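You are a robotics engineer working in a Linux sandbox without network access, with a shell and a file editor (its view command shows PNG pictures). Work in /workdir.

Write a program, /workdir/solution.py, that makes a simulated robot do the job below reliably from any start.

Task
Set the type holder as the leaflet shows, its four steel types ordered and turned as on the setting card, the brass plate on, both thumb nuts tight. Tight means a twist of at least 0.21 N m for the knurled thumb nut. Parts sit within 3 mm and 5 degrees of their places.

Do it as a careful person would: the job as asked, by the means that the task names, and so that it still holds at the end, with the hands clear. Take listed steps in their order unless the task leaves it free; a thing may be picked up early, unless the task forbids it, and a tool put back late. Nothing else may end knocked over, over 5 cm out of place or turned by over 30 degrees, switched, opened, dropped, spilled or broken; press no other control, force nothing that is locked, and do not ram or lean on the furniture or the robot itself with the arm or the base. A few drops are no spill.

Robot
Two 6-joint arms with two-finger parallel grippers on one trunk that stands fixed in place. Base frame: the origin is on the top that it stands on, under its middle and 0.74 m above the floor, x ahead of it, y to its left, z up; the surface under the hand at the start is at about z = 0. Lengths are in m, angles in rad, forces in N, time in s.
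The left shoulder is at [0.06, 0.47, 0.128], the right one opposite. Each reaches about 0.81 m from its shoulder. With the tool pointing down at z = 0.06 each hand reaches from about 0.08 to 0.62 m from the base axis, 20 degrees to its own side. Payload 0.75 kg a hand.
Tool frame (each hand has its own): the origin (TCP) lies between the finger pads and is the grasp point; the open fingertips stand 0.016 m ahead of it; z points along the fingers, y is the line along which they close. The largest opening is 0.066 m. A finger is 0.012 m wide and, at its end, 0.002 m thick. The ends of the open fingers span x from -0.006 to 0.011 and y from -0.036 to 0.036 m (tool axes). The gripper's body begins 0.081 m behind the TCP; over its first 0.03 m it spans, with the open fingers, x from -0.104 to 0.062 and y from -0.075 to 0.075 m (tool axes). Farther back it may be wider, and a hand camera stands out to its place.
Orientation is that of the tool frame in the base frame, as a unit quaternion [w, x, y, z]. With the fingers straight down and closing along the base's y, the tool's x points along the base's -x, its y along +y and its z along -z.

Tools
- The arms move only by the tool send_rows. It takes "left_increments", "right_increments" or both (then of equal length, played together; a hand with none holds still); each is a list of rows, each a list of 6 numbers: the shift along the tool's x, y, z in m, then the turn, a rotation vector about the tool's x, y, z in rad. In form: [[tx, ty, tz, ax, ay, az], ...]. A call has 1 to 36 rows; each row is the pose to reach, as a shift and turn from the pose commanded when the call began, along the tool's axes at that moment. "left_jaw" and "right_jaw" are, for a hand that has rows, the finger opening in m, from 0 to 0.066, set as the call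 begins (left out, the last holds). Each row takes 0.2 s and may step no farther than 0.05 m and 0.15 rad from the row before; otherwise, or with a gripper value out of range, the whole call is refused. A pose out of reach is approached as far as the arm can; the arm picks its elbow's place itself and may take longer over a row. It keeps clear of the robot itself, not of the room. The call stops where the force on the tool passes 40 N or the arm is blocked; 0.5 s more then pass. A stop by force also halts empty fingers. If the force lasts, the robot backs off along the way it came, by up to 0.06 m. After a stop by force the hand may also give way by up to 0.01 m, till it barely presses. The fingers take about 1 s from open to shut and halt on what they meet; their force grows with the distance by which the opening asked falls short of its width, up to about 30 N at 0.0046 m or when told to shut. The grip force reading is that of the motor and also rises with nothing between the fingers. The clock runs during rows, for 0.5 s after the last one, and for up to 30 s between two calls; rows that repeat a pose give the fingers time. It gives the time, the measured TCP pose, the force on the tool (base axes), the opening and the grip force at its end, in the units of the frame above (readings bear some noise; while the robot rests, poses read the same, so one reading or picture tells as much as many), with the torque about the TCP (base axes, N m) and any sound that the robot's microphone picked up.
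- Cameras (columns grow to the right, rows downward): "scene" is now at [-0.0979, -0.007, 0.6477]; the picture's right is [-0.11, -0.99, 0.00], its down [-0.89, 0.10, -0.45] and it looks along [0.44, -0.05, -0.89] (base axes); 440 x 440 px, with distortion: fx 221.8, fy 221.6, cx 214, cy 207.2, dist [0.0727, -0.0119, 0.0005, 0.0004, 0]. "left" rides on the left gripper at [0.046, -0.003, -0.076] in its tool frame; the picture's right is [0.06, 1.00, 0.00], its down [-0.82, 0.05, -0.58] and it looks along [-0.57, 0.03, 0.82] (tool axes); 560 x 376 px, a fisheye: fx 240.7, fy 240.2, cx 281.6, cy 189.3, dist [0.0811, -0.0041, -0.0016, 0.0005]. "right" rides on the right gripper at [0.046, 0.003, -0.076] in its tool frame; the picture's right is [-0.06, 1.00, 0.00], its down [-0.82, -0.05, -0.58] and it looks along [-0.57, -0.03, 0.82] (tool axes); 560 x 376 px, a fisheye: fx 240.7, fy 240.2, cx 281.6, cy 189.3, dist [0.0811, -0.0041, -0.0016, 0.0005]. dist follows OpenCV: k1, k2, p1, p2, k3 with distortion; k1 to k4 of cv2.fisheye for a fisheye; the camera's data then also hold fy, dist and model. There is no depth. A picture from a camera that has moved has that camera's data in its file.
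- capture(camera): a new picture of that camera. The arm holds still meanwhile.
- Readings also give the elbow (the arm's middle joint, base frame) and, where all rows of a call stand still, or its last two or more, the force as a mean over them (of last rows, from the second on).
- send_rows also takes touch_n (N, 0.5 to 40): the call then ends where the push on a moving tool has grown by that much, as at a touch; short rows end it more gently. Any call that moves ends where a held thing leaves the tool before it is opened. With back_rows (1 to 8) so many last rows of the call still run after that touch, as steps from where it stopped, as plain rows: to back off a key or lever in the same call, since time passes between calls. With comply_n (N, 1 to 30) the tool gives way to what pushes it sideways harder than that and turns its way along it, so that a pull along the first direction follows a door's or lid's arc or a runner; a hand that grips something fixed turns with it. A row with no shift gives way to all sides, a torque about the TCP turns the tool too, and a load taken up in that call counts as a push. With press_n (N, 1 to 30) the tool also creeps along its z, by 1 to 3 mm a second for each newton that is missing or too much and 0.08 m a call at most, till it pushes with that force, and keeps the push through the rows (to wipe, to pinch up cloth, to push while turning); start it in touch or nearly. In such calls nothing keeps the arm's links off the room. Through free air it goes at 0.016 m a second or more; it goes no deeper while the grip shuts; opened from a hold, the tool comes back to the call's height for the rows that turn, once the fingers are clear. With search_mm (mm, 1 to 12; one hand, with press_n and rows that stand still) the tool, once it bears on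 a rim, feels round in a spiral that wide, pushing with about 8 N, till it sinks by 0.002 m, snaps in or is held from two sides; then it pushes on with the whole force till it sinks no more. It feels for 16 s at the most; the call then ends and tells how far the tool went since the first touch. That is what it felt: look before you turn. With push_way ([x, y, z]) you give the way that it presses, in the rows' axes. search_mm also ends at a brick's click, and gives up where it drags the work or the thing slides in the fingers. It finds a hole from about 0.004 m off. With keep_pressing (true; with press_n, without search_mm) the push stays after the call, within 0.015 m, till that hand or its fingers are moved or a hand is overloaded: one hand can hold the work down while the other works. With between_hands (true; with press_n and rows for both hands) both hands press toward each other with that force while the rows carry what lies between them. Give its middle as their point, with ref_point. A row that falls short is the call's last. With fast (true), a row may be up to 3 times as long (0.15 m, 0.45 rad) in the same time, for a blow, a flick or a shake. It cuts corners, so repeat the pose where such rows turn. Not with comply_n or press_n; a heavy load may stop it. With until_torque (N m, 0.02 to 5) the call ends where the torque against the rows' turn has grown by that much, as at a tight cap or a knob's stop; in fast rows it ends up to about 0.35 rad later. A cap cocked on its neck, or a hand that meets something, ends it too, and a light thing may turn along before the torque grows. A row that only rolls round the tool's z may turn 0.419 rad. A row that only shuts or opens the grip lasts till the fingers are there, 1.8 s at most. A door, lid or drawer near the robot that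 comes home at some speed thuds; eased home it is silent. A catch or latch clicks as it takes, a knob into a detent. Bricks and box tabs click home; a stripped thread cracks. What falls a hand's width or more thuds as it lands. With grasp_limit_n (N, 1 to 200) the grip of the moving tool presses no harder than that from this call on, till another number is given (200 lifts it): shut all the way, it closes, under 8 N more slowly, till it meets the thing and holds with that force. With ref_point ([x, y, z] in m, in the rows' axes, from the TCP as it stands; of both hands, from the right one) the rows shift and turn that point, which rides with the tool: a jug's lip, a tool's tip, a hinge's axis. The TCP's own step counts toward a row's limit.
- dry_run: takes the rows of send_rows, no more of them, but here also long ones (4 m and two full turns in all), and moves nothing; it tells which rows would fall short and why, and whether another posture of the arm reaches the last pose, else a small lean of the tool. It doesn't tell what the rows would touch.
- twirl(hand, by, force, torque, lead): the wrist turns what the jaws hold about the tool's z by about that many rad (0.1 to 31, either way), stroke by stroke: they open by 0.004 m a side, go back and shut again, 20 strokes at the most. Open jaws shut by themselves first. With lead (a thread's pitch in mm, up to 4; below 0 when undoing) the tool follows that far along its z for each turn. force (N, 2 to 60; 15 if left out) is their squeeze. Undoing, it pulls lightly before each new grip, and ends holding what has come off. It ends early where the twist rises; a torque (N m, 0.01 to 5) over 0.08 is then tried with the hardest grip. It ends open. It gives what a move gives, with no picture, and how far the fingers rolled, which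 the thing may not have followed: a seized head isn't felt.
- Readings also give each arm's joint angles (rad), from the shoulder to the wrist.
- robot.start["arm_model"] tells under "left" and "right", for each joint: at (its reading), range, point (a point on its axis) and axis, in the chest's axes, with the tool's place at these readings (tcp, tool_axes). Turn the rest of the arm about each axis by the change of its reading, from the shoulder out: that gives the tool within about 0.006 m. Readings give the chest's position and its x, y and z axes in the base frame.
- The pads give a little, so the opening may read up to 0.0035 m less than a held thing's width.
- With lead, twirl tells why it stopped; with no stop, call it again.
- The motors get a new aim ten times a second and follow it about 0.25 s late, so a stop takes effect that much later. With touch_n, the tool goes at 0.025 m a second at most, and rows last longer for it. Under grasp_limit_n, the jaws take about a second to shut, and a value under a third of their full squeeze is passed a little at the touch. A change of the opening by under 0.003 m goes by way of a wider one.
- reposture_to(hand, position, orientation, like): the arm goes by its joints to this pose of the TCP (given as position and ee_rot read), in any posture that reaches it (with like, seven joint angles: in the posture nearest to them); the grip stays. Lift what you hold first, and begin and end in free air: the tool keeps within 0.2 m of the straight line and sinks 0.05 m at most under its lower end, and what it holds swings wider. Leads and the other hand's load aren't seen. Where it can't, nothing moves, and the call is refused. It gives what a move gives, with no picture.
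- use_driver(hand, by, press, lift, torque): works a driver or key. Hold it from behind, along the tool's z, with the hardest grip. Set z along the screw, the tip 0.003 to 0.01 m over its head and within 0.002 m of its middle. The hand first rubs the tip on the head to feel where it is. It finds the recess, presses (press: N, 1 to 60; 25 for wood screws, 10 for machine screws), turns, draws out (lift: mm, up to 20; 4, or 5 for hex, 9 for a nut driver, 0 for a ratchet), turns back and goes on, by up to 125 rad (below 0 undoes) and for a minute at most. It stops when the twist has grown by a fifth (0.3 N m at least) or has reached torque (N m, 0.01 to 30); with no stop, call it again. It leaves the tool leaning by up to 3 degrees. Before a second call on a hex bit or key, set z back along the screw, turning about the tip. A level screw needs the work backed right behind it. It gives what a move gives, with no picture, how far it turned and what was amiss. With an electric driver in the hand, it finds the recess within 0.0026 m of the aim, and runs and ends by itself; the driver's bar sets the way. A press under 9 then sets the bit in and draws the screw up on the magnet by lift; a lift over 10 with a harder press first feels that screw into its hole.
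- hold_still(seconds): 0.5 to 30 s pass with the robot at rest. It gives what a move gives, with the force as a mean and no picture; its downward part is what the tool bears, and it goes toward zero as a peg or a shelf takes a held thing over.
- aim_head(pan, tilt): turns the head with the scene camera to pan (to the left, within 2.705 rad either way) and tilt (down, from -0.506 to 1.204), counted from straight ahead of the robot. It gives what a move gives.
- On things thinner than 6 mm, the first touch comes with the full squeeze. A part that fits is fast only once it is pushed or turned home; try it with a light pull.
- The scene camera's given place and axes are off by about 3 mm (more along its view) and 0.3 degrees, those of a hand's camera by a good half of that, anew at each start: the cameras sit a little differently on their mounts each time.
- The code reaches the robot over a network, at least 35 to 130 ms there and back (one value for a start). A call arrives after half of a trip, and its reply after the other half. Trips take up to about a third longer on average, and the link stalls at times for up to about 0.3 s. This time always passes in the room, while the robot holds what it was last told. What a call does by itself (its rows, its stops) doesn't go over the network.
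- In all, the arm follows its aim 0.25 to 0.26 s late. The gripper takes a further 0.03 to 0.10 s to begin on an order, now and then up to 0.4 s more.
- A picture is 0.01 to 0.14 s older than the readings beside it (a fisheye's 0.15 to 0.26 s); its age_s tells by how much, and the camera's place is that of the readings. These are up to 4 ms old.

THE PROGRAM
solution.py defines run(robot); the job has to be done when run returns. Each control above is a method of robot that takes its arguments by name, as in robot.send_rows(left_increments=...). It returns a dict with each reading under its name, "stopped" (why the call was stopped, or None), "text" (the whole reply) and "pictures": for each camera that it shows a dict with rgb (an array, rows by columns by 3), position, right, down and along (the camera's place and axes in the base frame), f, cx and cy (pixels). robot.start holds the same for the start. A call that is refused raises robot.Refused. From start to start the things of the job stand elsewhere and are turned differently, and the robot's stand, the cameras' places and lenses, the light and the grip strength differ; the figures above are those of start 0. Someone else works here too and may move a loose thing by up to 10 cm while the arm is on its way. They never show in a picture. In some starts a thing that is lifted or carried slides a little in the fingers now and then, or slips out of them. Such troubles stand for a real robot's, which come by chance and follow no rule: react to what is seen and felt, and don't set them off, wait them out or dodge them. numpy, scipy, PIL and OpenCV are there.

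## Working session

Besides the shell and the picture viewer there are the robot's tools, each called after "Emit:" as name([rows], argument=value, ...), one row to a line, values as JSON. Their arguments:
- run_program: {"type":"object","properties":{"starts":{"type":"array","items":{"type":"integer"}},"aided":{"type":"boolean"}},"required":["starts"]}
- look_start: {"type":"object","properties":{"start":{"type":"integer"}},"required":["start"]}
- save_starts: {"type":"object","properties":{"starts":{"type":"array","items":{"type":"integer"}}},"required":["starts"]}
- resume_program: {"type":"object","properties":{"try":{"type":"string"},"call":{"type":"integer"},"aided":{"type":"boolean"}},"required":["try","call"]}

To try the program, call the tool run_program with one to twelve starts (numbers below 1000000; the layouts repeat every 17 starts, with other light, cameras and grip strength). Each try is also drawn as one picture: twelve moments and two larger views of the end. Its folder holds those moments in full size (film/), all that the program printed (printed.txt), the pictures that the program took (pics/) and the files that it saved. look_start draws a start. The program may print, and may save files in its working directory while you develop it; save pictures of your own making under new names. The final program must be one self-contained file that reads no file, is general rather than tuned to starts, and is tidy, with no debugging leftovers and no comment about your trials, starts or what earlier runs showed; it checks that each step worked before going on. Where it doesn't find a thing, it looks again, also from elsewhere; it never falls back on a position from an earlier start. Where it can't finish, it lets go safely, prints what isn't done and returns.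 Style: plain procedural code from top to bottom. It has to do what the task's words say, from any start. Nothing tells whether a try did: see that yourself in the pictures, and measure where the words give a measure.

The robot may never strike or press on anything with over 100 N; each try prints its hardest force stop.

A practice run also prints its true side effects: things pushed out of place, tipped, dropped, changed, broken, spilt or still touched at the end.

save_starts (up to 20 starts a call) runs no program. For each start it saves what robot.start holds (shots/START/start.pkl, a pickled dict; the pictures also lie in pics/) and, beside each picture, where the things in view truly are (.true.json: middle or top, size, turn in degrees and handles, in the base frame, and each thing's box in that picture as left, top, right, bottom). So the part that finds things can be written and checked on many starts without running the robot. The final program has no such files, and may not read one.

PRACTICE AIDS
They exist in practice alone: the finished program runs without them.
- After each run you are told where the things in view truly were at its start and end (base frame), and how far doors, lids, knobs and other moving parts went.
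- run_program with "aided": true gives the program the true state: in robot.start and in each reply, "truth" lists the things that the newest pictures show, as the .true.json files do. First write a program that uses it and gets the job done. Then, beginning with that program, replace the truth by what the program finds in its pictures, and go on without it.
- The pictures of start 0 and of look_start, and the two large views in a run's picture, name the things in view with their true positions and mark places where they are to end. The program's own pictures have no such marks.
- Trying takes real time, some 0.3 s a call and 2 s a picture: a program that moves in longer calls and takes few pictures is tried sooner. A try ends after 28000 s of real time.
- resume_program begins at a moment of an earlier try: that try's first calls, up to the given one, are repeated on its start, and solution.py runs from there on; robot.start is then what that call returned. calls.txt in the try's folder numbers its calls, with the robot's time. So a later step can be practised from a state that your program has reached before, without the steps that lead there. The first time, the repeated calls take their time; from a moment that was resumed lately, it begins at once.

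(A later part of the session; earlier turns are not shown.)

```bash
cd /workdir; cat src/70_handling.py
```

```text
# ---------------------------------------------------------------- choosing grips

HOVER = 0.04
PLAY, LEAST_PLAY = 0.014, 0.008  # how much wider than a thing the fingers open
PAD = np.array([0.003, 0.0, 0.0128])  # where the fingers' ends bear, in the tool's axes


def width_of(thing, grip):
    if thing["name"] == "fallen" and apply(inverse(LYING["fallen"]) @ grip, PAD)[2] > HEAD[4] + 0.004:
        return 2 * HEAD[1]
    return 2 * (NUT_RADIUS if thing["name"] in NUTS else SHANK[1] if thing["name"] in TYPES else PLATE_BOX[1])


def opening_for(thing, grip, tool):
    """How wide the fingers open around a thing: less where they are short of room."""
    width = width_of(thing, grip)
    room = clearance(apply(tool, gripper_points(width + PLAY)), solids(thing))
    return width + np.clip(PLAY + 2 * (room - 0.005), LEAST_PLAY, PLAY)


def grip_at(height, yaw, lean):
    return tool_over(0, 0, height, yaw) @ frame(axes=turn((0, lean, 0))) @ frame(-PAD)


def grips(name):
    """The ways to hold a thing, each as a cost and the tool's pose in the thing's axes."""
    leans = (0, 0.15, -0.15, 0.3, -0.3, 0.45, -0.45)
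    if name == "nut":
        return [(abs(lean), grip_at(0.008, yaw, lean)) for yaw in np.arange(12) * np.pi / 6 for lean in (0, 0.25, -0.25, 0.5, -0.5)]
    if name == "plate":
        return [(abs(lean) + 40 * height, grip_at(height + 0.006 * abs(lean), yaw, lean))
                for yaw in (np.pi / 2, -np.pi / 2) for lean in leans for height in (0, 0.0045)]
    if name in LYING:
        heights = dict(fallen=(0.017, 0.035), tipped=(0.0095,), overturned=(0.0135,))[name]
        return [(cost, LYING[name] @ grip_at(height, yaw, sense * lean)) for yaw, sense in ((0, -1), (np.pi, 1))
                for cost, height in zip((0, 0.3), heights) for lean in (0.65, 0.92, 1.25, 1.57, 1.9)]
    return [(abs(lean), grip_at(0.021, yaw, lean)) for yaw in np.arange(4) * np.pi / 2 for lean in leans]


def effort(hand, pose, opening, around):
    """How awkward a pose of the tool is, with the way down to it; endless where it won't do."""
    points = apply(pose, gripper_points(opening))
    if points[:, 2].min() < 0:
        return np.inf
    above = posture(hand, shifted(pose, HOVER * UP))
    if above is None or posture(hand, pose) is None:
        return np.inf
    room = clearance(np.vstack([points + z * UP for z in (0.004, 0.02, HOVER)]), around)
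    if room < 0.003 or clearance(points[apply(inverse(pose), points)[:, 2] < -0.07], around) < 0.012:
        return np.inf
    return 40 * max(0, 0.015 - room) + max(0, 0.8 - above[2], above[2] - 2.4) + max(0, 0.7 - above[4]) + 0.04 * above[5] ** 2


def tried_before(hand, pose):
    """A cost for holds like those that have already failed in this step."""
    return sum(0.3 * np.exp(-3 * np.sum(step_between(other, pose)[3:] ** 2)) for used, other in state["tried"] if used == hand)


def holds(thing, pose, among=None):
    """The hands and grips that can hold a thing at a pose, the handiest first, each with its cost."""
    around = [solid for solid in solids(thing) if distance(solid[0], pose) < 0.45]
    if among is None:
        among = [(cost + tried_before(hand, pose @ grip), hand, grip) for hand in HANDS for cost, grip in grips(thing["name"])]
    found = [(cost + effort(hand, pose @ grip, width_of(thing, grip) + LEAST_PLAY, around), hand, grip) for cost, hand, grip in among]
    return sorted((hold for hold in found if hold[0] < np.inf), key=lambda hold: hold[0])


def best_way(thing, sources, targets):
    """The cheapest of these holds that also works at one of the targets: its cost, hand and grip, and that target."""
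    ways = sorted((hold + (target,) for target in targets for hold in holds(thing, target, sources)), key=lambda way: way[0])
    return next((way for way in ways if can_get_to(way[1], way[3] @ way[2])), None)


def free_poses(thing, near, least=0.025):
    """For place after place on the table, those near a point first, the poses that leave room around the thing."""
    around, points = solids(thing), shape_of(thing)["edges"][::9, :3]
    places = [np.array([x, y, 0]) for x in np.arange(0.09, 0.43, 0.03) for y in np.arange(-0.36, 0.37, 0.03)]
    places.sort(key=lambda place: np.linalg.norm(place[:2] - near[:2]) + 3 * max(0, 0.07 - clearance([place + 0.005 * UP], around)))
    for place in places:
        poses = [upright(*place, yaw) for yaw in np.arange(8) * np.pi / 4]
        poses = [pose for pose in poses if clearance(apply(pose, points), around) > least]
        if poses:
            yield poses


def way_by_table(thing, sources, targets):
    """Like best_way, but to a place on the table from which another hold leads on to a target."""
    onward = sorted((hold + (target,) for target in targets[:32] for hold in holds(thing, target)[:3]), key=lambda way: way[0])
    onward = list(islice((way[:3] for way in onward if can_get_to(way[1], way[3] @ way[2])), 6))
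    ways = []
    for poses in islice(free_poses(thing, np.array([0.22, 0])), 80):
        for pose in poses:
            first = onward and holds(thing, pose, sources)
            second = first and holds(thing, pose, onward)
            if second:
                ways.append((first[0][0] + second[0][0], first[0], second[0], pose))
        if len(ways) > 25:
            break
    for cost, first, second, pose in sorted(ways, key=lambda way: way[0]):
        if all(can_get_to(hand, pose @ grip) for _, hand, grip in (second, first)):
            return cost, first[1], first[2], pose
    return None


# ---------------------------------------------------------------- picking up and putting down

def locate(hand, thing, reach):
    """Sees a loose thing anew from close by; it is forgotten where it is no longer there as it was."""
    view, pose, name, askew = snap(hand), thing["pose"], thing["name"], thing.get("askew", False)
    if name in SIGNS and reach > 0.01:
        starts = [read_sign(view, pose[:3, 3], reach, [name])[2]]
    elif name in LYING:
        starts = sweep(view, SHAPES[name], [pose @ upright(0, 0, 0, yaw) for yaw in np.arange(-3, 4) * 0.05], reach, 0.0015, 7)
        starts = [max(starts, key=lambda start: judged(view, name, start)["score"])]
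    else:
        turns = [(tilt, 0, yaw) for yaw in (0, -0.06, 0.06) for tilt in ((0, -0.08, 0.08) if askew else (0,))]
        starts = sweep(view, SHAPES[name], [pose @ frame(axes=turn(vector)) for vector in turns], reach, 0.0015, 2)
    seen = sighting(view, SHAPES[name], along_holes(starts) if name == "plate" else starts, ASKEW if askew else LOOSE)
    note("locate", name, mm(step_between(pose, seen["pose"])), seen["score"])
    is_round = name in ("nut", "overturned")
    if seen["score"] < 0.35 or not is_round and abs(wrap(yaw_of(seen["pose"]) - yaw_of(pose))) > 0.25:
        forget(thing)
        raise Trouble("the %s is not where it was" % name)
    found = learn(view, seen)
    if askew:
        thing["pose"] = shifted(found, max(0, -apply(found, corners_of([PLATE_BOX]))[:, 2].min()) * UP)
    else:
        thing["pose"] = upright(*found[:2, 3], pose[2, 3], yaw_of(pose if is_round else found))
    if name == "nut" and reach < 0.01 and shows_collar(view, found):
        thing["name"] = "overturned"
        raise Trouble("the nut lies upside down")


def holding(hand):
    return state[hand]["held"] is not None and reading(hand, "grip_width") > 0.004


def see_hold(hand, floor=-1.0):
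    """Measures how the held thing sits in the fingers, by what shows of it above a floor. Gives the picture's view."""
    thing = state[hand]["held"]
    if not holding(hand):
        raise Trouble("the %s has slipped out of the fingers" % thing["name"])
    view, before, form = snap(hand), thing["in_hand"], shape_of(thing)
    own = dict(view, camera=state[hand]["mount"])
    form = dict(form, edges=form["edges"][apply(held_pose(hand), form["edges"][:, :3])[:, 2] > floor])
    axes, lever = before[:3, :3].T, before[:3, 3] - PAD
    slack = np.block([[axes, axes @ np.cross(np.eye(3), lever).T], [np.zeros((3, 3)), axes]]) * (0.003, 0.0005, 0.003, 0.012, 0.08, 0.012)
    nearby = [(0, 0, 0), (1, 0, 0), (-1, 0, 0), (0, 1.5, 0), (0, 0, 1.5), (0, 0, -1.5)]
    farther = [(x, z, tilt) for x in (-2, 0, 2) for z in (-1.5, 1.5, 3) for tilt in (-5, -2.5, 0, 2.5, 5)]
    needed = 0.3
    for steps, caution in ((nearby, 0.01), (farther, 0.003)):
        fits = [fit(own, form, nudged(before, slack @ (x, 0, z, 0, tilt, 0)), before, slack @ slack.T, (6, 4, 3, 2, 2)) for x, z, tilt in steps]
        pose, score, _ = max(fits, key=lambda result: result[1] - caution * np.sum(np.linalg.solve(slack, step_between(before, result[0])) ** 2))
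        note("in hand", mm(step_between(before, pose)), score, "width", reading(hand, "grip_width") * 1e3)
        if score > needed:
            thing["in_hand"], needed = pose, score + 0.15
        if score > 0.47:
            break
    return view


def lift(hand):
    """Lifts what has just been gripped; a thing that lies close by an arm's foot is first drawn away from it."""
    points = apply(held_pose(hand), shape_of(state[hand]["held"])["edges"][:, :3])
    for arm in HANDS:
        away = (points - state[arm]["point"][0]) * (1, 1, 0)
        missing = 0.11 - np.linalg.norm(away, axis=1).min()
        if missing > 0:
            move(hand, shifted(tool_pose(hand), missing * unit(away.mean(0)) + 0.005 * UP), stride=0.008)
    move(hand, shifted(tool_pose(hand), HOVER * UP), stride=0.01, rest=2)


def pick_up(thing, hand, grip):
    state["tried"].append((hand, thing["pose"] @ grip))
    use(hand)
    travel(hand, shifted(thing["pose"] @ grip, HOVER * UP), jaw=opening_for(thing, grip, thing["pose"] @ grip))
    locate(hand, thing, 0.02)
    settle(hand, shifted(thing["pose"] @ grip, 0.75 * HOVER * UP), 0.002, 1)
    settle(hand, thing["pose"] @ grip, 0.002, 2)
    move(hand, tool_pose(hand), rest=1)
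    locate(hand, thing, 0.004)
    if settle(hand, thing["pose"] @ grip, 0.0015, 2) > 0.003 and settle(hand, thing["pose"] @ grip, 0.003, 3) > 0.005:
        raise Trouble("the fingers do not get around the %s" % thing["name"])
    slid = step_between(thing["pose"] @ grip, tool_pose(hand))
    thing.update(grip=grip, in_hand=inverse(nudged(grip, slid * (1, 0, 1, 0, 1, 0))))
    forget(thing)
    width = set_jaw(hand, 0.0)
    note("shut", thing["name"], hand, mm(slid), width * 1e3, reading(hand, "grasp_force"))
    if not -0.004 < width - width_of(thing, grip) < 0.003:
        raise Trouble("the fingers did not close on the %s" % thing["name"])
    state[hand]["held"] = thing
    lift(hand)
    see_hold(hand)


def held_pose(hand):
    return tool_pose(hand) @ state[hand]["held"]["in_hand"]


def tool_for(hand, pose, height=0.0):
    """The tool's pose that puts the held thing at a pose, or that high above it."""
    return shifted(pose, height * UP) @ inverse(state[hand]["held"]["in_hand"])


def press_down(hand, force, rows=3, **options):
    stopped = send(hand, np.zeros((rows, 6)), press_n=force, push_way=(-tool_pose(hand)[2, :3]).tolist(), **options)
    note("press", force, options, stopped, [l for l in state["reply"]["text"].split("\n") if "since" in l or "sound" in l], reading(hand, "wrist_force"))
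    state[hand]["lead"] = np.zeros(6)
    return stopped


def let_go(hand):
    thing, state[hand]["held"] = state[hand]["held"], None
    set_jaw(hand, opening_for(thing, thing["grip"], tool_pose(hand)) - 0.001)
    move(hand, shifted(tool_pose(hand), HOVER * UP), stride=0.01, rest=2)


def grip_for(hand, pose):
    """The grip to go by in setting the held thing down: as it now sits in the fingers, else as it was taken."""
    thing = state[hand]["held"]
    now = inverse(thing["in_hand"])
    return now if holds(thing, shifted(pose, 0.003 * UP), [(0, hand, now)]) else thing["grip"]


def put_down(hand, pose):
    """Sets the held thing on the table; what is stood up by this is looked at afresh."""
    thing = state[hand]["held"]
    travel(hand, shifted(pose @ grip_for(hand, pose), HOVER * UP))
    see_hold(hand)
    grip = grip_for(hand, pose)
    move(hand, shifted(pose @ grip, 0.008 * UP), stride=0.012)
    press_down(hand, 2, 8)
    if (tool_pose(hand) @ inverse(grip))[2, 3] > pose[2, 3] + 0.003:
        move(hand, pose @ grip, stride=0.003, rest=1)
    note("put down", mm(step_between(pose, held_pose(hand))))
    rests = tool_pose(hand) @ inverse(grip)
    if rests[2, 3] > pose[2, 3] + 0.008:
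        raise Trouble("something lies where the %s is to be put down" % thing["name"])
    let_go(hand)
    if pose[2, 2] > 0.5:
        thing.update(pose=levelled(rests, pose[2, 3]), askew=False)
        state["things"].append(thing)
    elif thing["name"] == "overturned":
        enter("tipped", levelled(rests @ LYING["overturned"], 0), thing["score"])
    else:
        look_at(apply(rests, LYING[thing["name"]][:3, 3]) * (1, 1, 0))


def take(thing, targets):
    """Picks a thing up so that it can go to one of the targets, by way of the table if need be. Gives the hand and that target."""
    for _ in range(3):
        handy = holds(thing, thing["pose"])
        for spare in (0.006, 0.0):
            sources = list(islice((hold for hold in handy if can_get_to(hold[1], thing["pose"] @ hold[2], spare)), 10))
            if sources:
                break
        else:
            forget(thing)
            raise Trouble("no hand can grip the %s" % thing["name"])
        way = best_way(thing, sources, targets)
        relay = None if way else way_by_table(thing, sources, targets)
        if not way and not relay:
            break
        _, hand, grip, target = way or relay
        note("take", thing["name"], hand, "direct" if way else "relay", (way or relay)[0], "lean %.2f" % np.arccos(-grip[2, 2]), thing["pose"][:3, 3] * 1e3, target[:3, 3] * 1e3, width_of(thing, grip) * 1e3)
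        pick_up(thing, hand, grip)
        if way:
            return hand, target
        put_down(hand, target)
        state["tried"].pop()
    raise Trouble("no hand can bring the %s to its place" % thing["name"])


def stand_up(thing):
    """Gives a lying thing the quarter turn toward standing."""
    if thing["name"] == "overturned":
        poses = [thing["pose"] @ upright(0, 0, 0, yaw) for yaw in np.arange(8) * np.pi / 4]
        leaning = [(cost, hand, grip) for hand in HANDS for cost, grip in grips("overturned") if grip[2, 2] > -0.9]
        thing["pose"] = min(poses, key=lambda pose: min((hold[0] for hold in holds(thing, pose, leaning)), default=np.inf))
    places = islice(free_poses(thing, np.array([0.2, 0.25 * np.sign(thing["pose"][1, 3])]), 0.038), 0, 24, 2)
    put_down(*take(thing, [pose @ inverse(LYING[thing["name"]]) for poses in places for pose in poses]))


def standing(name, *lying):
    """The loose things of that name; while there is none, those that lie are stood up."""
    for _ in SIGNS:
        if find(name, *lying) and not loose(name):
            stand_up(loose(*lying)[0])
    return find(name)


def free_hand(hand):
    """Gets a hand empty and clear after a step has gone wrong."""
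    if not holding(hand):
        state[hand]["held"] = None
        if reading(hand, "grasp_force") > 5:
            set_jaw(hand, reading(hand, "grip_width") + PLAY)
    above = raised(hand, tool_pose(hand), 0.11)
    if above is not None and tool_pose(hand)[2, 3] < 0.1:
        move(hand, above, stride=0.01)
    thing = state[hand]["held"]
    if thing:
        roomy = clearance(apply(thing["pose"], shape_of(thing)["edges"][:, :3]), robot_solids()) > 0.01
        back = [[thing["pose"]]] if roomy and thing["pose"][2, 3] < POCKET_FLOOR else []
        for poses in chain(back, free_poses(thing, tool_pose(hand)[:3, 3])):
            way = best_way(thing, [(0, hand, thing["grip"])], [shifted(pose, 0.004 * UP) for pose in poses])
            if way:
                return put_down(hand, shifted(way[3], -0.004 * UP))
        raise Trouble("there is no room to put the %s down" % thing["name"])
```

```bash
cd /workdir; cat src/80_job.py; cat dev/rec.py dev/x_force.py dev/calls.py dev/look.py dev/sum.py dev/ed.py
```

```text
# ---------------------------------------------------------------- setting things on the holder

def see_holder(view, reach, *others):
    """Corrects the arm's offsets, and the view, by the holder in a hand's picture. Tells whether the holder was seen."""
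    hand, holder, form = view["hand"], state["holder"], assembly()
    held = state[hand]["held"]
    hiding = [(thing["pose"], shape_of(thing)["boxes"]) for thing in others] + ([(held_pose(hand), shape_of(held)["boxes"])] if held else [])
    clear = blanked(view, hulls(hiding))
    seen = sighting(clear, form, [holder] + sweep(clear, form, [holder], reach, 0.0012), FIXED, holder, (6, 4, 3, 2, 2))
    note("holder", mm(step_between(holder, seen["pose"])), seen["score"])
    if seen["score"] > 0.35:
        learn(view, seen)
    return seen["score"] > 0.35


def see_hold_and_holder(hand, reach, floor=-1.0):
    if not see_holder(see_hold(hand, floor), reach):
        raise Trouble("the holder is not seen clearly")


def height_over(hand, seat):
    return held_pose(hand)[2, 3] - seat[2, 3]


def is_in(hand, seat, depth):
    """Whether the held thing is well below the rim, in the middle of its seat and upright."""
    off = inverse(seat) @ held_pose(hand)
    return off[2, 3] < min(0.007, depth - 0.003) and np.hypot(*off[:2, 3]) < 0.007 and off[2, 2] > np.cos(0.14)


def fit_in(hand, seat, depth):
    """Brings the held thing over its seat, which lies that deep under a rim, and feels it in."""
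    name = state[hand]["held"]["name"]
    travel(hand, tool_for(hand, seat, STUD_TOP + 0.012 - seat[2, 3]))
    see_hold_and_holder(hand, 0.012)
    for attempt in range(5):
        if posture(hand, tool_for(hand, seat), 0) is None or held_pose(hand)[2, 2] < np.cos(0.5):
            break
        settle(hand, tool_for(hand, seat, depth + 0.008), 0.001, 2)
        move(hand, tool_pose(hand), rest=1)
        see_hold_and_holder(hand, 0.004)
        note("off", mm(step_between(seat, held_pose(hand))))
        settle(hand, tool_for(hand, seat, depth + 0.004), 0.0008)
        note("settled", mm(step_between(seat, held_pose(hand))))
        move(hand, tool_for(hand, seat, depth - 0.006), stride=0.002)
        note("lowered", mm(step_between(seat, held_pose(hand))), reading(hand, "wrist_force"))
        if height_over(hand, seat) < depth - 0.003:
            move(hand, tool_for(hand, seat, -0.001), stride=0.003, rest=1)
        elif name != "nut" or attempt % 2:
            press_down(hand, 6, search_mm=3 if name == "nut" else 4)
        note("after", mm(step_between(seat, held_pose(hand))), reading(hand, "wrist_force"))
        see_hold_and_holder(hand, 0.004, BLOCK_TOP + 0.002)
        note("seen after", mm(step_between(seat, held_pose(hand))))
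        if is_in(hand, seat, depth):
            return
        move(hand, shifted(tool_pose(hand), (depth + 0.012 - height_over(hand, seat)) * UP), stride=0.005)
    raise Trouble("the %s does not go in" % name)


def seen_height(hand, thing):
    """How far a thing on the holder is seen to stand above its pose; None where it is not seen there."""
    view, pose, own = snap(hand), thing["pose"], shape_of(thing)
    if not see_holder(view, 0.008, thing):
        return None
    around = joined(SHAPES["holder"], *[moved(shape_of(other), inverse(state["holder"]) @ other["pose"]) for other in state["done"] if other is not thing])
    form = shape([own["edges"]], np.vstack([own["boxes"], moved(around, inverse(pose) @ state["holder"])["boxes"]]) if thing["name"] != "nut" else own["boxes"])
    doubt = np.diag([0.0006, 0.0006, 0.008, 0.01, 0.01, 0.02]) ** 2
    fits = [fit(view, form, shifted(pose, z * UP), pose, doubt) for z in np.arange(-0.002, 0.013, 0.002)]
    found, score, _ = max(fits, key=lambda result: result[1])
    note("seated", thing["name"], mm(step_between(pose, found)), score)
    return found[2, 3] - pose[2, 3] if score > 0.3 else None


def set_on_holder(thing, seats, depth, play=0.0045):
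    """Sets a thing in one of these seats and sees that it stays there; where the picture doesn't show it, the table is searched."""
    hand, seat = take(thing, seats)
    fit_in(hand, seat, depth)
    let_go(hand)
    thing["pose"] = seat
    height, absent = seen_height(hand, thing), missing()
    if height is None:
        search()
    elif height > play:
        state["things"].append(dict(thing, pose=shifted(seat, height * UP)))
    if missing() < absent:
        raise Trouble("the %s does not sit in its place" % thing["name"])
    state["done"].append(thing)
    state["unfound"] = min(state["unfound"], missing())


def set_type(sign):
    set_on_holder(standing(sign, "fallen")[0], [state["holder"] @ frame((0, POCKETS[sign], POCKET_FLOOR))], BLOCK_TOP - POCKET_FLOOR)


def set_plate():
    thing = find("plate")[0]
    flip = np.pi * (abs(wrap(yaw_of(thing["pose"]) - yaw_of(state["holder"]))) > np.pi / 2)
    thing["pose"] = thing["pose"] @ upright(0, 0, 0, flip)
    set_on_holder(thing, [state["holder"] @ frame((0, 0, PAD_TOP))], STUD_TOP - PAD_TOP)


def set_nut(stud):
    place = apply(state["holder"], (0, stud, THREAD_START))
    thing = min(standing(*NUTS), key=lambda nut: np.linalg.norm(nut["pose"][:3, 3] - place))
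    thing.update(stud=stud, turned=0.0, twists=[])
    set_on_holder(thing, [upright(*place, yaw) for yaw in np.arange(12) * np.pi / 6], STUD_TOP - THREAD_START, 0.007)


# ---------------------------------------------------------------- tightening

TURNING_JAW = 0.046
LEAST_TWIST, FULL_TWIST = 0.22, 0.32  # N m beyond the wrist's own friction; the task asks for 0.21


def roll_of(hand):
    return roll_in(hand, read_angles(hand))


def roll_to(hand, angle, pace, **options):
    """Rolls the wrist alone, by that much a row. Gives why it stopped, or None."""
    before, by = read_angles(hand), angle - roll_of(hand)
    count, stopped = int(abs(by) / pace) + 1, None
    for rows in np.array_split(np.arange(count), count // 36 + 1):
        stopped = stopped or send(hand, [(0, 0, 0, 0, 0, by * (i + 1) / count) for i in range(len(rows))], **options)
    lead = np.clip(state[hand]["lead"] + before - read_angles(hand), -1.5 * DEAD_BAND, 1.5 * DEAD_BAND)
    state[hand]["lead"] = np.r_[lead[:5], 0] * (not stopped)
    return stopped


def free_rolls(hand, centre):
    """The longest run of wrist angles at which the gripper over a nut keeps clear of everything."""
    points, runs = gripper_points(TURNING_JAW), [[]]
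    for roll in np.arange(-2.7, 2.71, 0.15):
        pose = rolled(hand, centre, roll)
        reached = posture(hand, pose) is not None and posture(hand, shifted(pose, HOVER * UP), 0.02) is not None
        if reached and clearance(apply(pose, points[points[:, 2] < -0.03]), solids()) > 0.018:
            runs[-1].append(roll)
        else:
            runs.append([])
    return max(runs, key=len)


def allowed_roll(hand, centre, rolls):
    """How far along these wrist angles the robot lets the hand roll."""
    while len(rolls) > 1 and objection(hand, [rolled(hand, centre, roll) for roll in rolls]):
        rolls = rolls[:max(1, len(rolls) - 2)]
    return rolls[-1]


def hand_over_nut(centre):
    """Takes the hand with the more room over a nut. Gives that hand and the wrist angles between which it can turn."""
    room, used = {hand: free_rolls(hand, centre) for hand in HANDS}, [hand for hand, _ in state["tried"]]
    for hand in sorted(HANDS, key=lambda hand: 10 * used.count(hand) + 20 * distance(tool_pose(hand), frame(centre)) - min(len(room[hand]), 24)):
        rolls, middle = room[hand], len(room[hand]) // 2
        if len(rolls) < 6:
            continue
        use(hand)
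        route = free_route(hand, rolled(hand, centre + HOVER * UP, rolls[middle]), TURNING_JAW)
        if route:
            state["tried"].append((hand, frame(centre)))
            follow(hand, route, TURNING_JAW)
            return hand, allowed_roll(hand, centre, rolls[middle::-1]), allowed_roll(hand, centre, rolls[middle:])
    raise Trouble("there is no room to turn the nut")


def twist_home(hand, end, friction):
    """Turns the gripped nut on in small steps, to the full twist or till the fingers slip. Gives the twist that it bore."""
    twists, start, borne = [0.0, 0.0], tool_pose(hand), 0.0
    for step in range(20):
        send(hand, [(0, 0, 0, 0, 0, 0.035)] * 3)
        twists.append(reading(hand, "ft_torque")[2] - friction)
        note("twist", "%.3f" % roll_of(hand), twists[-1], reading(hand, "grip_width") * 1e3, tool_pose(hand)[:3, 3] * 1e3, [l for l in state["reply"]["text"].split("\n") if "heard" in l])
        borne = max(borne, np.mean(twists[-3:]))
        free, past_peak = step > 4 and borne < 0.09, borne > LEAST_TWIST and np.mean(twists[-2:]) < borne - 0.08
        if borne > FULL_TWIST or free or past_peak or roll_of(hand) > end or distance(start, tool_pose(hand)) > 0.0025:
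            break
    return borne


def stroke(hand, last, frictions):
    """Turns the gripped nut toward a wrist angle. Gives how far it ran freely, and the twist at which it then stuck (else 0)."""
    start, first = tool_pose(hand), roll_of(hand)
    while roll_of(hand) < last - 0.1 and distance(start, tool_pose(hand)) < 0.005:
        stopped = roll_to(hand, last, 0.08, until_torque=0.1)
        note("stroke", roll_of(hand), reading(hand, "ft_torque")[2], (tool_pose(hand)[:3, 3] - start[:3, 3]) * 1e3, reading(hand, "wrist_force"), stopped and stopped[:70])
        if not stopped:
            frictions.append(reading(hand, "ft_torque")[2])
            break
        if "torque" not in stopped:
            raise Trouble("turning the nut was stopped (%s)" % stopped)
        ran = roll_of(hand) - first
        twist = twist_home(hand, last + 0.1, max(0.08, np.median(frictions)))
        if twist > 0.13:
            return ran, twist
    return roll_of(hand) - first, 0.0


def is_tight(nut):
    """Whether the nut has stuck in two grips or more, and borne enough; the more grips agree, the less margin is needed."""
    twists = nut["twists"]
    return len(twists) > 1 and max(twists) > max(LEAST_TWIST, 0.3 - 0.02 * len(twists))


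def tighten(nut):
    """Runs a nut down its stud, stroke by stroke, until it holds the twist. Each free stroke centres the hand on the stud."""
    centre = np.r_[nut["pose"][:2, 3], NUT_SEAT + 0.023]
    hand, first, last = hand_over_nut(centre)
    note("rolls", hand, first, last)
    if last - first < 0.7:
        raise Trouble("there is no room to turn the nut")
    move(hand, frame(centre + 0.015 * UP, tool_pose(hand)[:3, :3]), rest=2)
    seen = seen_height(hand, nut) is not None
    frictions, stuck = [0.1], 0
    for _ in range(int(60 / (last - first)) + 3):
        if roll_to(hand, first, 0.3):
            raise Trouble("the open fingers met something")
        settle(hand, rolled(hand, centre + 0.015 * UP, first), 0.004, 1)
        settle(hand, rolled(hand, centre, first), 0.0015, 2)
        width = set_jaw(hand, 0.0)
        if not -0.0045 < width - 2 * NUT_RADIUS < 0.0015:
            if width < NUT_RADIUS and not seen:
                state["done"].pop()
            raise Trouble("the fingers did not close on the nut")
        ran, twist = stroke(hand, last, frictions)
        if not twist:
            note("centre", (tool_pose(hand)[:3, 3] - centre) * 1e3)
            centre[:2] += 0.6 * np.clip(tool_pose(hand)[:2, 3] - centre[:2], -0.006, 0.006)
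        nut["turned"] += ran
        nut["twists"] = nut["twists"] * int(ran < 1.0) + [twist] * int(twist > 0)
        stuck += twist > 0
        set_jaw(hand, TURNING_JAW)
        move(hand, frame(centre + 0.012 * UP, tool_pose(hand)[:3, :3]), stride=0.01)
        if is_tight(nut) or stuck > 3:
            break
    move(hand, frame(centre + HOVER * UP, tool_pose(hand)[:3, :3]), stride=0.01, rest=2)
    note("tightened", is_tight(nut), nut["turned"], np.array(nut["twists"]) * 100)
    nut["pose"] = levelled(nut["pose"], NUT_SEAT)
    height = seen_height(hand, nut) if is_tight(nut) else None
    if height is None or height > (0.006 if nut["turned"] > 32 else 0.002):
        raise Trouble("the nut is not tight on the plate")


def screw_on(stud):
    if state["done"][-1].get("stud") != stud:
        set_nut(stud)
        state["tried"] = []
    tighten(state["done"][-1])


# ---------------------------------------------------------------- the job

def persist(step, *arguments):
    """Does a step; where it goes wrong, clears the hands and begins it anew. Tells whether it got done."""
    state["tried"] = []
    for attempt in range(14):
        try:
            if attempt:
                for hand in HANDS:
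                    free_hand(hand)
            step(*arguments)
            return True
        except Trouble as trouble:
            note("TROUBLE", trouble)
            print("Trouble: %s." % trouble)
    return False


def prepare():
    state.update(fixed=robot_solids(), things=[])
    view = find_fixtures()
    for hand in HANDS[::-1]:
        calibrate(hand)
    find_small_things(view, [])


def withdraw():
    for hand in HANDS:
        free_hand(hand)
    for hand in HANDS:
        park(hand)


def run(robot):
    cv2.setNumThreads(1)
    state.update(robot=robot, reply=robot.start, fixed=[], things=[], done=[], unfound=0)
    for hand in HANDS:
        set_up_arm(hand)
        set_up_camera(hand)
    steps = [("finding the parts", prepare)] + [("setting the type " + sign, set_type, sign) for sign in SIGNS]
    steps.append(("putting the plate on", set_plate))
    steps += [("screwing the %s nut on tight" % side, screw_on, stud) for stud, side in zip(STUDS, ("right", "left"))]
    while steps and persist(*steps[0][1:]):
        steps.pop(0)
    if not persist(withdraw):
        steps.append(("taking the hands away",))
    print("Not done: %s." % ", ".join(step[0] for step in steps) if steps else "Done.")




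import pickle, time, traceback
class Rec:
    def __init__(s,robot):
        s._r=robot; s.start=robot.start; s.Refused=robot.Refused; s.log=[('start',{},robot.start)]; s.f=open('notes.txt','w')
    def __getattr__(s,n):
        f=getattr(s._r,n)
        def g(**kw):
            try: r=f(**kw)
            except s.Refused as e: s.log.append((n,kw,None)); note('REFUSED',n,str(e)[:200]); raise
            s.log.append((n,kw,r)); return r
        return g
    def dump(s): pickle.dump(s.log,open('log.pkl','wb'))
def note(*a):
    R=state['robot']; np.set_printoptions(precision=1,suppress=True,linewidth=200)
    print('#%d'%(len(R.log)-1),*[('%.2f'%x if isinstance(x,float) else x) for x in a],file=R.f,flush=True)
def mm(step): return np.r_[step[:3]*1e3,np.degrees(step[3:])]
_run=run
def run(robot):
    robot=Rec(robot)
    try: _run(robot)
    except Exception: print(traceback.format_exc()[-700:])
    finally: 0 and robot.dump()

_fit_in = fit_in
def fit_in(hand, seat, depth):
    """Practice only: lets each part fall once over a fixture."""
    thing = state[hand]["held"]
    if "rng" not in state:
        state.update(rng=np.random.default_rng(int(1e6 * abs(state["robot"].start["left_position"][0]))), dropped=set())
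    rng, key = state["rng"], (thing["name"], thing.get("stud"))
    if key not in state["dropped"] and (thing["name"] in ("plate", "nut") or rng.random() < 0.6):
        state["dropped"].add(key)
        for _ in range(8):
            if thing["name"] == "plate":
                s = rng.uniform(0.15, 0.8)
                at = s * seat[:3, 3] + (1 - s) * state["rest"][:3, 3] + (rng.uniform(-0.015, 0.015), 0, 0)
            else:
                name = rng.choice(["holder", "tray" if hand == "left" else "rest" if thing["name"] == "nut" else "holder"])
                half = dict(holder=(0.02, 0.09), tray=(0.04, 0.045), rest=(0.015, 0.05))[name]
                at = apply(state[name], (*(rng.uniform(-1, 1, 2) * half), 0))
            goal = tool_for(hand, frame(at, seat[:3, :3]))
            goal[2, 3] = 0.14
            route = free_route(hand, goal)
            if route:
                follow(hand, route)
                set_jaw(hand, 0.05)
                state[hand]["held"] = None
                note("FORCED drop", thing["name"], name if thing["name"] != "plate" else s, at * 1e3)
                raise Trouble("forced drop")
    _fit_in(hand, seat, depth)

def tighten(nut):
    pass
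import pickle,sys,glob,numpy as np
L=pickle.load(open(glob.glob('/workdir/runs/%s*'%sys.argv[1])[0]+'/log.pkl','rb'))
for i in range(int(sys.argv[2]),min(len(L),int(sys.argv[3])+1)):
    n,kw,r=L[i]
    if r is None: print(i,n,'REFUSED'); continue
    h='left' if 'left_increments' in kw else 'right' if 'right_increments' in kw else None
    if n=='send_rows':
        print(i,h[0],len(kw[h+'_increments']),'t%.0f'%r['time_s'],np.round(np.array(r[h+'_position'])*1e3).astype(int).tolist(),'q',np.round(np.array(r[h+'_joint angles'])[[0,1,3,4,5,6]],2).tolist(),'el',np.round(np.array(r[h+'_elbow'])*1e3).astype(int).tolist() if len(sys.argv)>4 else '','F',np.round(r[h+'_wrist_force']).astype(int).tolist(),'w%.1f'%(r[h+'_grip_width']*1e3),(r['stopped'] or '')[8:75],[l[:140] for l in r['text'].split('\n') if 'short' in l or 'heard' in l] or '')
    elif n!='dry_run': print(i,n,kw)
"""python3 dev/look.py RUN capture_call... : montage of the pictures taken at these calls of the notes."""
import sys,os,glob,cv2,numpy as np
sys.path.insert(0,'/workdir/dev')
from mont import mont
run=sys.argv[1]; d='/workdir/runs/'+run
caps=[int(l.split()[0]) for l in open(d+'/calls.txt') if 'capture' in l]
files=[f for f in sorted(glob.glob(d+'/pics/*.png'),key=lambda f:int(os.path.basename(f).split('_')[0])) if not os.path.basename(f).startswith('000')]
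ims=[]
for a in sys.argv[2:]:
    k=max(i for i,c in enumerate(caps) if c<=int(a)); f=files[k]; im=cv2.imread(f); im=(255*(im/255.)**0.75).astype(np.uint8)
    im=cv2.resize(im[110:310,70:370],None,fx=1.866,fy=1.866,interpolation=cv2.INTER_CUBIC) if 'scene' in f else im[::-1,::-1].copy()
    cv2.putText(im,'%d %s'%(caps[k],os.path.basename(f)[:-4]),(5,18),0,0.6,(0,0,255),2); ims.append(im)
mont(ims,2 if len(ims)<5 else 3,'/workdir/v/a.png',1 if len(ims)<5 else 0.8)
"""One line a try: troubles, final places of the parts against the holder, twists."""
import sys,glob,re
for d in sorted(glob.glob('/workdir/runs/%s_*'%sys.argv[1]),key=lambda d:int(d.split('start')[1])):
    try: n=open(d+'/notes.txt').read().split('\n')
    except FileNotFoundError: n=[]
    p=open(d+'/printed.txt').read().strip().split('\n')
    tw=[re.sub(r'\s+',' ',l.split('tightened')[1]) for l in n if 'tightened' in l]
    co=[l.split('collar')[1].strip() for l in n if ' collar' in l]
    print(d.split('/')[-1],p[-1][:60],'|',';'.join(tw),'| collar',*co)
    for l in n:
        if 'TROUBLE' in l or 'REFUSED' in l: print('     ',l[:150])
import re
def sub(f,a,b,n=1):
    s=open('/workdir/src/'+f.replace('.py','')+'.py').read(); assert s.count(a)>=1,(f,a); open('/workdir/src/'+f.replace('.py','')+'.py','w').write(s.replace(a,b) if n==0 else s.replace(a,b,n))
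def fn(f,name,new):
    s=open('/workdir/src/'+f.replace('.py','')+'.py').read()
    m=re.search(r'^def %s\([^\n]*\n(?:(?:[ \t][^\n]*)?\n)*'%name,s,re.M); assert m,name
    open('/workdir/src/'+f.replace('.py','')+'.py','w').write(s[:m.start()]+(new.strip('\n')+'\n\n\n' if new else '')+s[m.end():])
```

```bash
cd /workdir; grep -n "examine\|TROUBLE\|FORCED" runs/031_start4/notes.txt | sed -n 1,60p | cut -c1-130; ls runs/031_start4; grep -n "#30[0-9] \|#29[0-9] " runs/031_start6/notes.txt | cut -c1-200
```

```text
8:#19 examine [383.3 349.8   0. ] K 0.48 K 0.95
10:#23 examine [413.7 433.8   0. ] 4 0.62 4 0.94
12:#27 examine [223.9  39.5   0. ] 3 0.66 3 0.95
14:#31 examine [146.6 200.4   0. ] 7 0.49 7 0.95
17:#37 examine [ 343.3 -216.5    0. ] nut 0.57 7 0.73
20:#41 examine [387.9 -78.9   0. ] nut 0.63 7 0.68
30:#70 FORCED drop K holder [320.8 120.4   0. ]
31:#70 TROUBLE forced drop
45:#77 examine [423.6 438.6  -0. ] fallen 0.11 4 0.72
46:#80 examine [278.1 301.   14.5] fallen 0.14 7 0.72
47:#80 examine [328.1 300.8  14.5] fallen 0.12 7 0.72
48:#80 examine [328.3 350.8  14.5] fallen 0.12 4 0.77
49:#80 examine [278.3 351.   14.5] fallen 0.27 4 0.75
50:#83 examine [297.6 372.4  14.5] fallen 0.30 4 0.75
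51:#86 examine [296.3 390.8  14.5] fallen 0.26 7 0.80
52:#89 examine [296.3 390.8  14.5] fallen 0.38 7 0.67
56:#116 TROUBLE the fallen is not where it was
66:#125 examine [424.  438.7  -0. ] fallen 0.19 4 0.74
71:#128 examine [278.1 301.   14.5] fallen 0.15 7 0.71
72:#128 examine [328.1 300.8  14.5] fallen 0.10 7 0.71
73:#128 examine [328.3 350.8  14.5] fallen 0.17 4 0.71
74:#128 examine [278.3 351.   14.5] fallen 0.25 4 0.73
75:#131 examine [297.9 371.5  14.5] fallen 0.32 4 0.77
76:#134 examine [297.5 390.2  14.5] fallen 0.27 4 0.79
77:#137 examine [297.5 390.2  14.5] fallen 0.40 7 0.68
81:#156 TROUBLE the fallen is not where it was
95:#164 examine [278.1 301.   14.5] fallen 0.12 4 0.71
96:#164 examine [328.1 300.8  14.5] fallen 0.09 4 0.69
97:#164 examine [328.3 350.8  14.5] fallen 0.26 4 0.69
98:#164 examine [278.3 351.   14.5] fallen 0.26 4 0.74
99:#167 examine [302.5 369.8  14.5] fallen 0.31 4 0.73
100:#170 examine [302.1 388.5  14.5] fallen 0.24 7 0.76
101:#173 examine [302.1 388.5  14.5] fallen 0.35 7 0.65
107:#206 TROUBLE the fingers did not close on the fallen
121:#216 examine [278.1 301.   14.5] fallen 0.16 7 0.68
122:#216 examine [328.1 300.8  14.5] fallen 0.09 7 0.70
123:#216 examine [328.3 350.8  14.5] fallen 0.13 3 0.70
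124:#216 examine [278.3 351.   14.5] fallen 0.26 4 0.72
125:#219 examine [300.2 369.8  14.5] fallen 0.33 4 0.77
126:#222 examine [299.9 388.6  14.5] fallen 0.26 7 0.79
127:#225 examine [299.9 388.6  14.5] fallen 0.36 7 0.73
131:#253 TROUBLE the fallen is not where it was
145:#261 examine [278.1 301.   14.5] fallen 0.14 7 0.67
146:#261 examine [328.1 300.8  14.5] fallen 0.12 4 0.72
147:#261 examine [328.3 350.8  14.5] fallen 0.26 4 0.75
148:#261 examine [278.3 351.   14.5] fallen 0.26 4 0.72
149:#264 examine [302.6 370.1  14.5] fallen 0.32 4 0.72
150:#267 examine [302.2 389.   14.5] fallen 0.26 7 0.79
151:#270 examine [302.2 389.   14.5] fallen 0.42 4 0.69
155:#289 TROUBLE the fallen is not where it was
169:#297 examine [278.1 301.   14.5] fallen 0.15 4 0.70
170:#297 examine [328.1 300.8  14.5] fallen 0.06 4 0.73
171:#297 examine [328.3 350.8  14.5] fallen 0.25 4 0.78
172:#297 examine [278.3 351.   14.5] fallen 0.25 7 0.73
173:#300 examine [304.3 369.1  14.5] fallen 0.35 4 0.70
174:#303 examine [297.8 383.9  14.5] fallen 0.27 4 0.79
175:#306 examine [297.8 383.9  14.5] fallen 0.34 4 0.70
179:#322 TROUBLE the fallen is not where it was
193:#330 examine [278.1 301.   14.5] fallen 0.07 7 0.70
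194:#330 examine [328.1 300.8  14.5] fallen 0.12 7 0.69
calls.txt
film
film.png
notes.txt
pics
printed.txt
solution.py
137:#294 take K left direct 1.18 lean 0.15 [211.4 327.4  -0. ] [297.6 -66.1  24. ] 18.00
138:#298 locate K [ 2.6 -0.4 -1.3  0.2 -0.1  2.9] 0.67
139:#302 locate K [ 0.4 -0.4  0.7 -0.2  0.2 -0.3] 0.68
140:#305 shut K left [ 0.1  1.5  1.3 -0.4  0.1  0.2] 16.70 33.20
141:#307 in hand [-0.1 -0.1  0.4 -0.3 -0.   0. ] 0.59 width 16.70
142:#307 TROUBLE the left arm has no free way
```

```bash
cd /workdir; cat dev/png.py dev/data.py dev/x_data.py | head -150; df -h /workdir | tail -1; du -sh runs
```

```text
"""Views from the saved pictures of a try (no log needed)."""
exec(open('/workdir/dev/lib.py').read())
import pickle,glob
class _R: pass
def begin(start):
    r=_R(); r.start=pickle.load(open('/workdir/shots/%d/start.pkl'%(start%17),'rb'))
    state.clear(); state.update(robot=r,reply=dict(r.start),fixed=[],things=[],done=[],unfound=0)
    for h in HANDS: set_up_arm(h); set_up_camera(h)
    state['fixed']=robot_solids()
def picture(run,name):
    p=json.load(open('/workdir/runs/%s/pics/%s.json'%(run,name))); p['rgb']=cv2.imread('/workdir/runs/%s/pics/%s.png'%(run,name))[:,:,::-1].copy(); return p
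def hview(run,name,jaw=0.05):
    hand=name.split('_')[1]; p=picture(run,name); tool=camera_of(p)@inverse(state[hand]['given_mount']); q=solve(hand,tool)
    a=np.zeros(7); a[JOINTS]=q; state['reply'][hand+'_joint angles']=a; state['reply'][hand+'_grip_width']=jaw
    return hand_view(hand,p)
def calib(run,name):
    hand=name.split('_')[1]; holder=state['holder']; doubt=state[hand]['doubt']
    state['reply'][hand+'_grip_width']=0.05; state[hand]['mount_score']=0.3; measure_mount(hand,picture(run,name)); view=hview(run,name)
    guesses = [holder @ upright(0, 0, z, yaw) for yaw in np.arange(-0.1, 0.11, 0.05) for z in (-0.008, 0, 0.008)]
    seen = sighting(view, SHAPES["holder"], sweep(view, SHAPES["holder"], guesses, 0.036, 0.003, 4), FIXED, holder, (12, 8, 6, 4, 3, 2, 2))
    learn(view, seen); state[hand]["doubt"] = doubt; learn(view, sighting(view, SHAPES["holder"], [holder], FIXED, holder)); return seen['score']
def fixtures(run):
    global scene_view
    names=sorted((os.path.basename(f)[:-4] for f in glob.glob('/workdir/runs/%s/pics/*.png'%run)),key=lambda n:int(n.split('_')[0]))
    first=[n for n in names if 'scene' in n and not n.startswith('000')][0]
    scene_view=lambda *a:sview(run,first)
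    find_fixtures()
    for h in HANDS: print(h,calib(run,[n for n in names if h in n and not n.startswith('000')][0]))
    return names
def sview(run,name):
    p=picture(run,name)
    arms = [corners_of([(-0.15, 0.12, y - 0.06, y + 0.06, 0, 0.45)]) for y in (state[hand]["point"][0][1] for hand in HANDS)]
    return blanked(view_of(p, camera_of(p)), arms)
exec(open('/workdir/dev/png.py').read())
def load_data(run):
    D=pickle.load(open('/workdir/runs/%s/data.pkl'%run,'rb')); begin(0); state.update(D['state']); state['things']=loose('plate'); return D['data']
def dview(d):
    p=dict(d['view'],rgb=cv2.imdecode(d['rgb'],1)); v=view_of(p,p['camera']); v['mask']=cv2.imdecode(d['mask'],0)
    for h in HANDS: state[h].update(d['arms'][h])
    return v

import copy
Rec.dump = lambda s: 0
DATA = []
_snap = snap
def keep(view, r, tag):
    e = lambda im: cv2.imencode('.png', im)[1]
    d = {k: v for k, v in view.items() if k not in ('rgb', 'mask', 'grey', 'slope', 'level', 'maps')}
    DATA.append(dict(view=d, rgb=e(view['rgb']), mask=e(view['mask']), tag=tag, truth=r.get('truth'),
                     arms={h: copy.deepcopy({k: state[h][k] for k in ('offset', 'doubt', 'mount')}) for h in HANDS}))
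def snap(hand):
    r = state["robot"].capture(camera=hand)
    view = hand_view(hand, r["pictures"][hand])
    if state.get('tag'): keep(view, r, state['tag'])
    return view
def _run(robot):
    cv2.setNumThreads(1)
    state.update(robot=robot, reply=robot.start, fixed=[], things=[], done=[], unfound=0, tried=[])
    for hand in HANDS:
        set_up_arm(hand); set_up_camera(hand)
    rng = np.random.default_rng(int(1e6 * abs(robot.start["left_position"][0])))
    try:
        view = None
        _ff = find_fixtures
        state.update(fixed=robot_solids(), things=[])
        view = find_fixtures(); keep(view, robot.log[-1][2], ('first',))
        for hand in HANDS[::-1]: calibrate(hand)
        find_small_things(view, [])
        for thing in loose(*SIGNS)[:3] + loose("nut"):
            try:
                _, hand, grip = next(h for h in holds(thing, thing["pose"]) if can_get_to(h[1], thing["pose"] @ h[2]))
                pick_up(thing, hand, grip)
                for _ in range(20):
                    s = rng.uniform(0, 0.9)
                    at = (1 - s) * thing["pose"][:3, 3] + s * state["holder"][:3, 3] + rng.uniform(-0.04, 0.04, 3) * (1, 1, 0)
                    if clearance([at + 0.005 * UP], solids()) < 0.012: continue
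                    goal = frame((at[0], at[1], 0.14), tool_pose(hand)[:3, :3])
                    route = free_route(hand, goal)
                    if route:
                        follow(hand, route); break
                set_jaw(hand, 0.05); state[hand]["held"] = None
            except (Trouble, StopIteration) as t:
                note("TROUBLE", t)
                for hand in HANDS: free_hand(hand)
        for head_pose in HEAD_POSES[::-1]:
            view = scene_view(*head_pose); keep(view, robot.log[-1][2], ('scene',))
        truth = [t for t in robot.log[-1][2]['truth'] if 'steel' in t['name'] or 'nut' in t['name']]
        note(truth)
        for t in truth:
            for roll in (0, 1.2, -1.2):
                spot = np.r_[t['centre'][:2], 0] + rng.uniform(-0.01, 0.01, 3) * (1, 1, 0)
                hand = hover_over(spot, rng.choice([0.11, 0.13, 0.13, 0.15]), roll + rng.choice([0, 0, 0.7, -0.7]))
                if hand:
                    state['tag'] = ('thing', spot, t); snap(hand)
        known = [np.r_[t['centre'][:2], 0] for t in truth]; spots = []
        for offset in sorted(((x, y, 0) for x in (-0.13, 0, 0.13) for y in np.arange(-0.35, 0.36, 0.14)), key=np.linalg.norm):
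            hand = hover_over(apply(state["holder"], offset), 0.2, 0.0)
            if hand:
                state['tag'] = ('survey',); view = snap(hand)
                clear = blanked(view, hulls(solids()), 0)
                for s in [s for s in busy_spots(view, hulls(solids())) if distance(frame(s), view["camera"]) < 0.36][:12]:
                    seen = small_thing_at(clear, s, 0.024, ("type", "fallen", "nut")); spot = seen["pose"][:3, 3] * (1, 1, 0)
                    free = clearance([spot + 0.01 * UP], solids()) > 0.004 and clearance([spot + 0.01 * UP], tall_solids()) > 0.025
                    if seen["score"] > 0.4 and free and all(np.linalg.norm(spot - o) > 0.03 for o in known) and all(np.linalg.norm(spot - o) > 0.015 for o in spots):
                        spots.append(spot)
        for spot in spots[:10]:
            for roll in (0, 1.2):
                hand = hover_over(spot, 0.13, roll)
                if hand:
                    state['tag'] = ('empty', spot); snap(hand)
    finally:
        pickle.dump(dict(data=DATA, state={k: v for k, v in state.items() if k not in ('robot', 'reply')}), open('data.pkl', 'wb'))
/dev/vda        252G  3.0G   79G   4% /
1.5G	runs
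```

```bash
cd /workdir; sed -n 303,325p runs/031_start6/calls.txt | cut -c1-200; sed -n 128,160p runs/031_start6/notes.txt | cut -c1-170
```

```text
303 276.9 s send_rows
304 277.8 s send_rows
305 278.9 s send_rows
306 281.1 s send_rows
307 281.1 s capture
308 282.7 s send_rows
309 282.8 s dry_run
310 282.9 s dry_run
311 283.8 s send_rows
312 284.6 s send_rows
313 286.2 s send_rows
314 286.2 s capture
315 287.6 s send_rows
316 289.8 s send_rows
317 291.1 s send_rows
318 292.3 s send_rows
319 294.4 s send_rows
320 294.7 s dry_run
321 294.8 s dry_run
322 294.9 s dry_run
323 294.9 s dry_run
324 295.0 s dry_run
325 295.1 s dry_run
#256 take fallen left direct 0.24 lean 0.92 [175.3 156.2   0. ] [203.6 336.4  20. ] 18.00
#260 locate fallen [-3.5  2.3  2.8 -0.4  0.1 -0.8] 0.76
#264 locate fallen [-1.1  0.6 -0.7 -0.2  0.1 -4.2] 0.46
#266 shut fallen left [-0.6 -0.8 -0.1 -0.1  0.2  0.2] 17.10 32.80
#268 in hand [ 0.6  0.1  0.2  0.1 -5.6  0.1] 0.50 width 17.10
#273 in hand [-2.1  0.1 -1.6  0.1 -2.7  0.1] 0.65 width 17.10
#275 press 2 {} None [] [0.9, -0.8, 0.7]
#276 put down [-2.   0.1 -4.7 -0.3 -1.2  0.2]
#283 examine [206.4 333.6  -0. ] K 0.59 K 0.88
#294 take K left direct 1.18 lean 0.15 [211.4 327.4  -0. ] [297.6 -66.1  24. ] 18.00
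#298 locate K [ 2.6 -0.4 -1.3  0.2 -0.1  2.9] 0.67
#302 locate K [ 0.4 -0.4  0.7 -0.2  0.2 -0.3] 0.68
#305 shut K left [ 0.1  1.5  1.3 -0.4  0.1  0.2] 16.70 33.20
#307 in hand [-0.1 -0.1  0.4 -0.3 -0.   0. ] 0.59 width 16.70
#307 TROUBLE the left arm has no free way
#314 in hand [ 0.  -0.1 -0.  -0.1  0.  -0. ] 0.60 width 16.70
#316 press 2 {} None [] [-0.3, -0.7, 2.3]
#317 put down [ 0.6  1.6 -0.2  0.5 -0.  -0.2]
#330 take K left direct 1.16 lean 0.15 [214.  329.5   0. ] [297.6 -66.1  24. ] 18.00
#335 locate K [-2.  -0.3 -2.4  0.2  0.   0.7] 0.66
#339 locate K [ 0.4 -0.6  1.1 -0.2  0.  -0.3] 0.73
#340 shut K left [ 0.5  0.2  1.2 -0.3 -0.  -0.4] 17.40 33.20
#342 in hand [-0.  -1.4  1.4 -0.5  0.3  0.2] 0.66 width 17.40
#347 in hand [ 0.   0.9 -2.4  1.7 -0.1 -0. ] 0.58 width 17.40
#347 holder [ 2.   0.3  3.9 -0.5  0.2  0.7] 0.59
#350 in hand [-0.  -0.5  0.  -0.6 -0.  -0. ] 0.52 width 17.40
#350 holder [-0.4 -0.8 -0.2  0.   0.  -0. ] 0.54
#350 off [ 0.3  0.4 23.7 -0.3 -0.3 -0.1]
#353 settled [ 1.7 -0.5 20.5 -0.3 -0.3  0.3]
#354 lowered [ 0.6 -0.7 13.3 -0.5 -0.1  0.4] [1.7, -2.8, 2.2]
#355 press 6 {'search_mm': 4} None ['the left tool went since the first touch: [0.0004, -0.0002, 0.0]'] [3.9, -2.3, 11.2]
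#355 after [ 1.2 -0.9  1.5 -0.5 -0.2  1.5] [3.9, -2.3, 11.2]
#356 in hand [ 0.1 -0.9  0.3 -1.5 -0.1  0. ] 0.60 width 17.40
```

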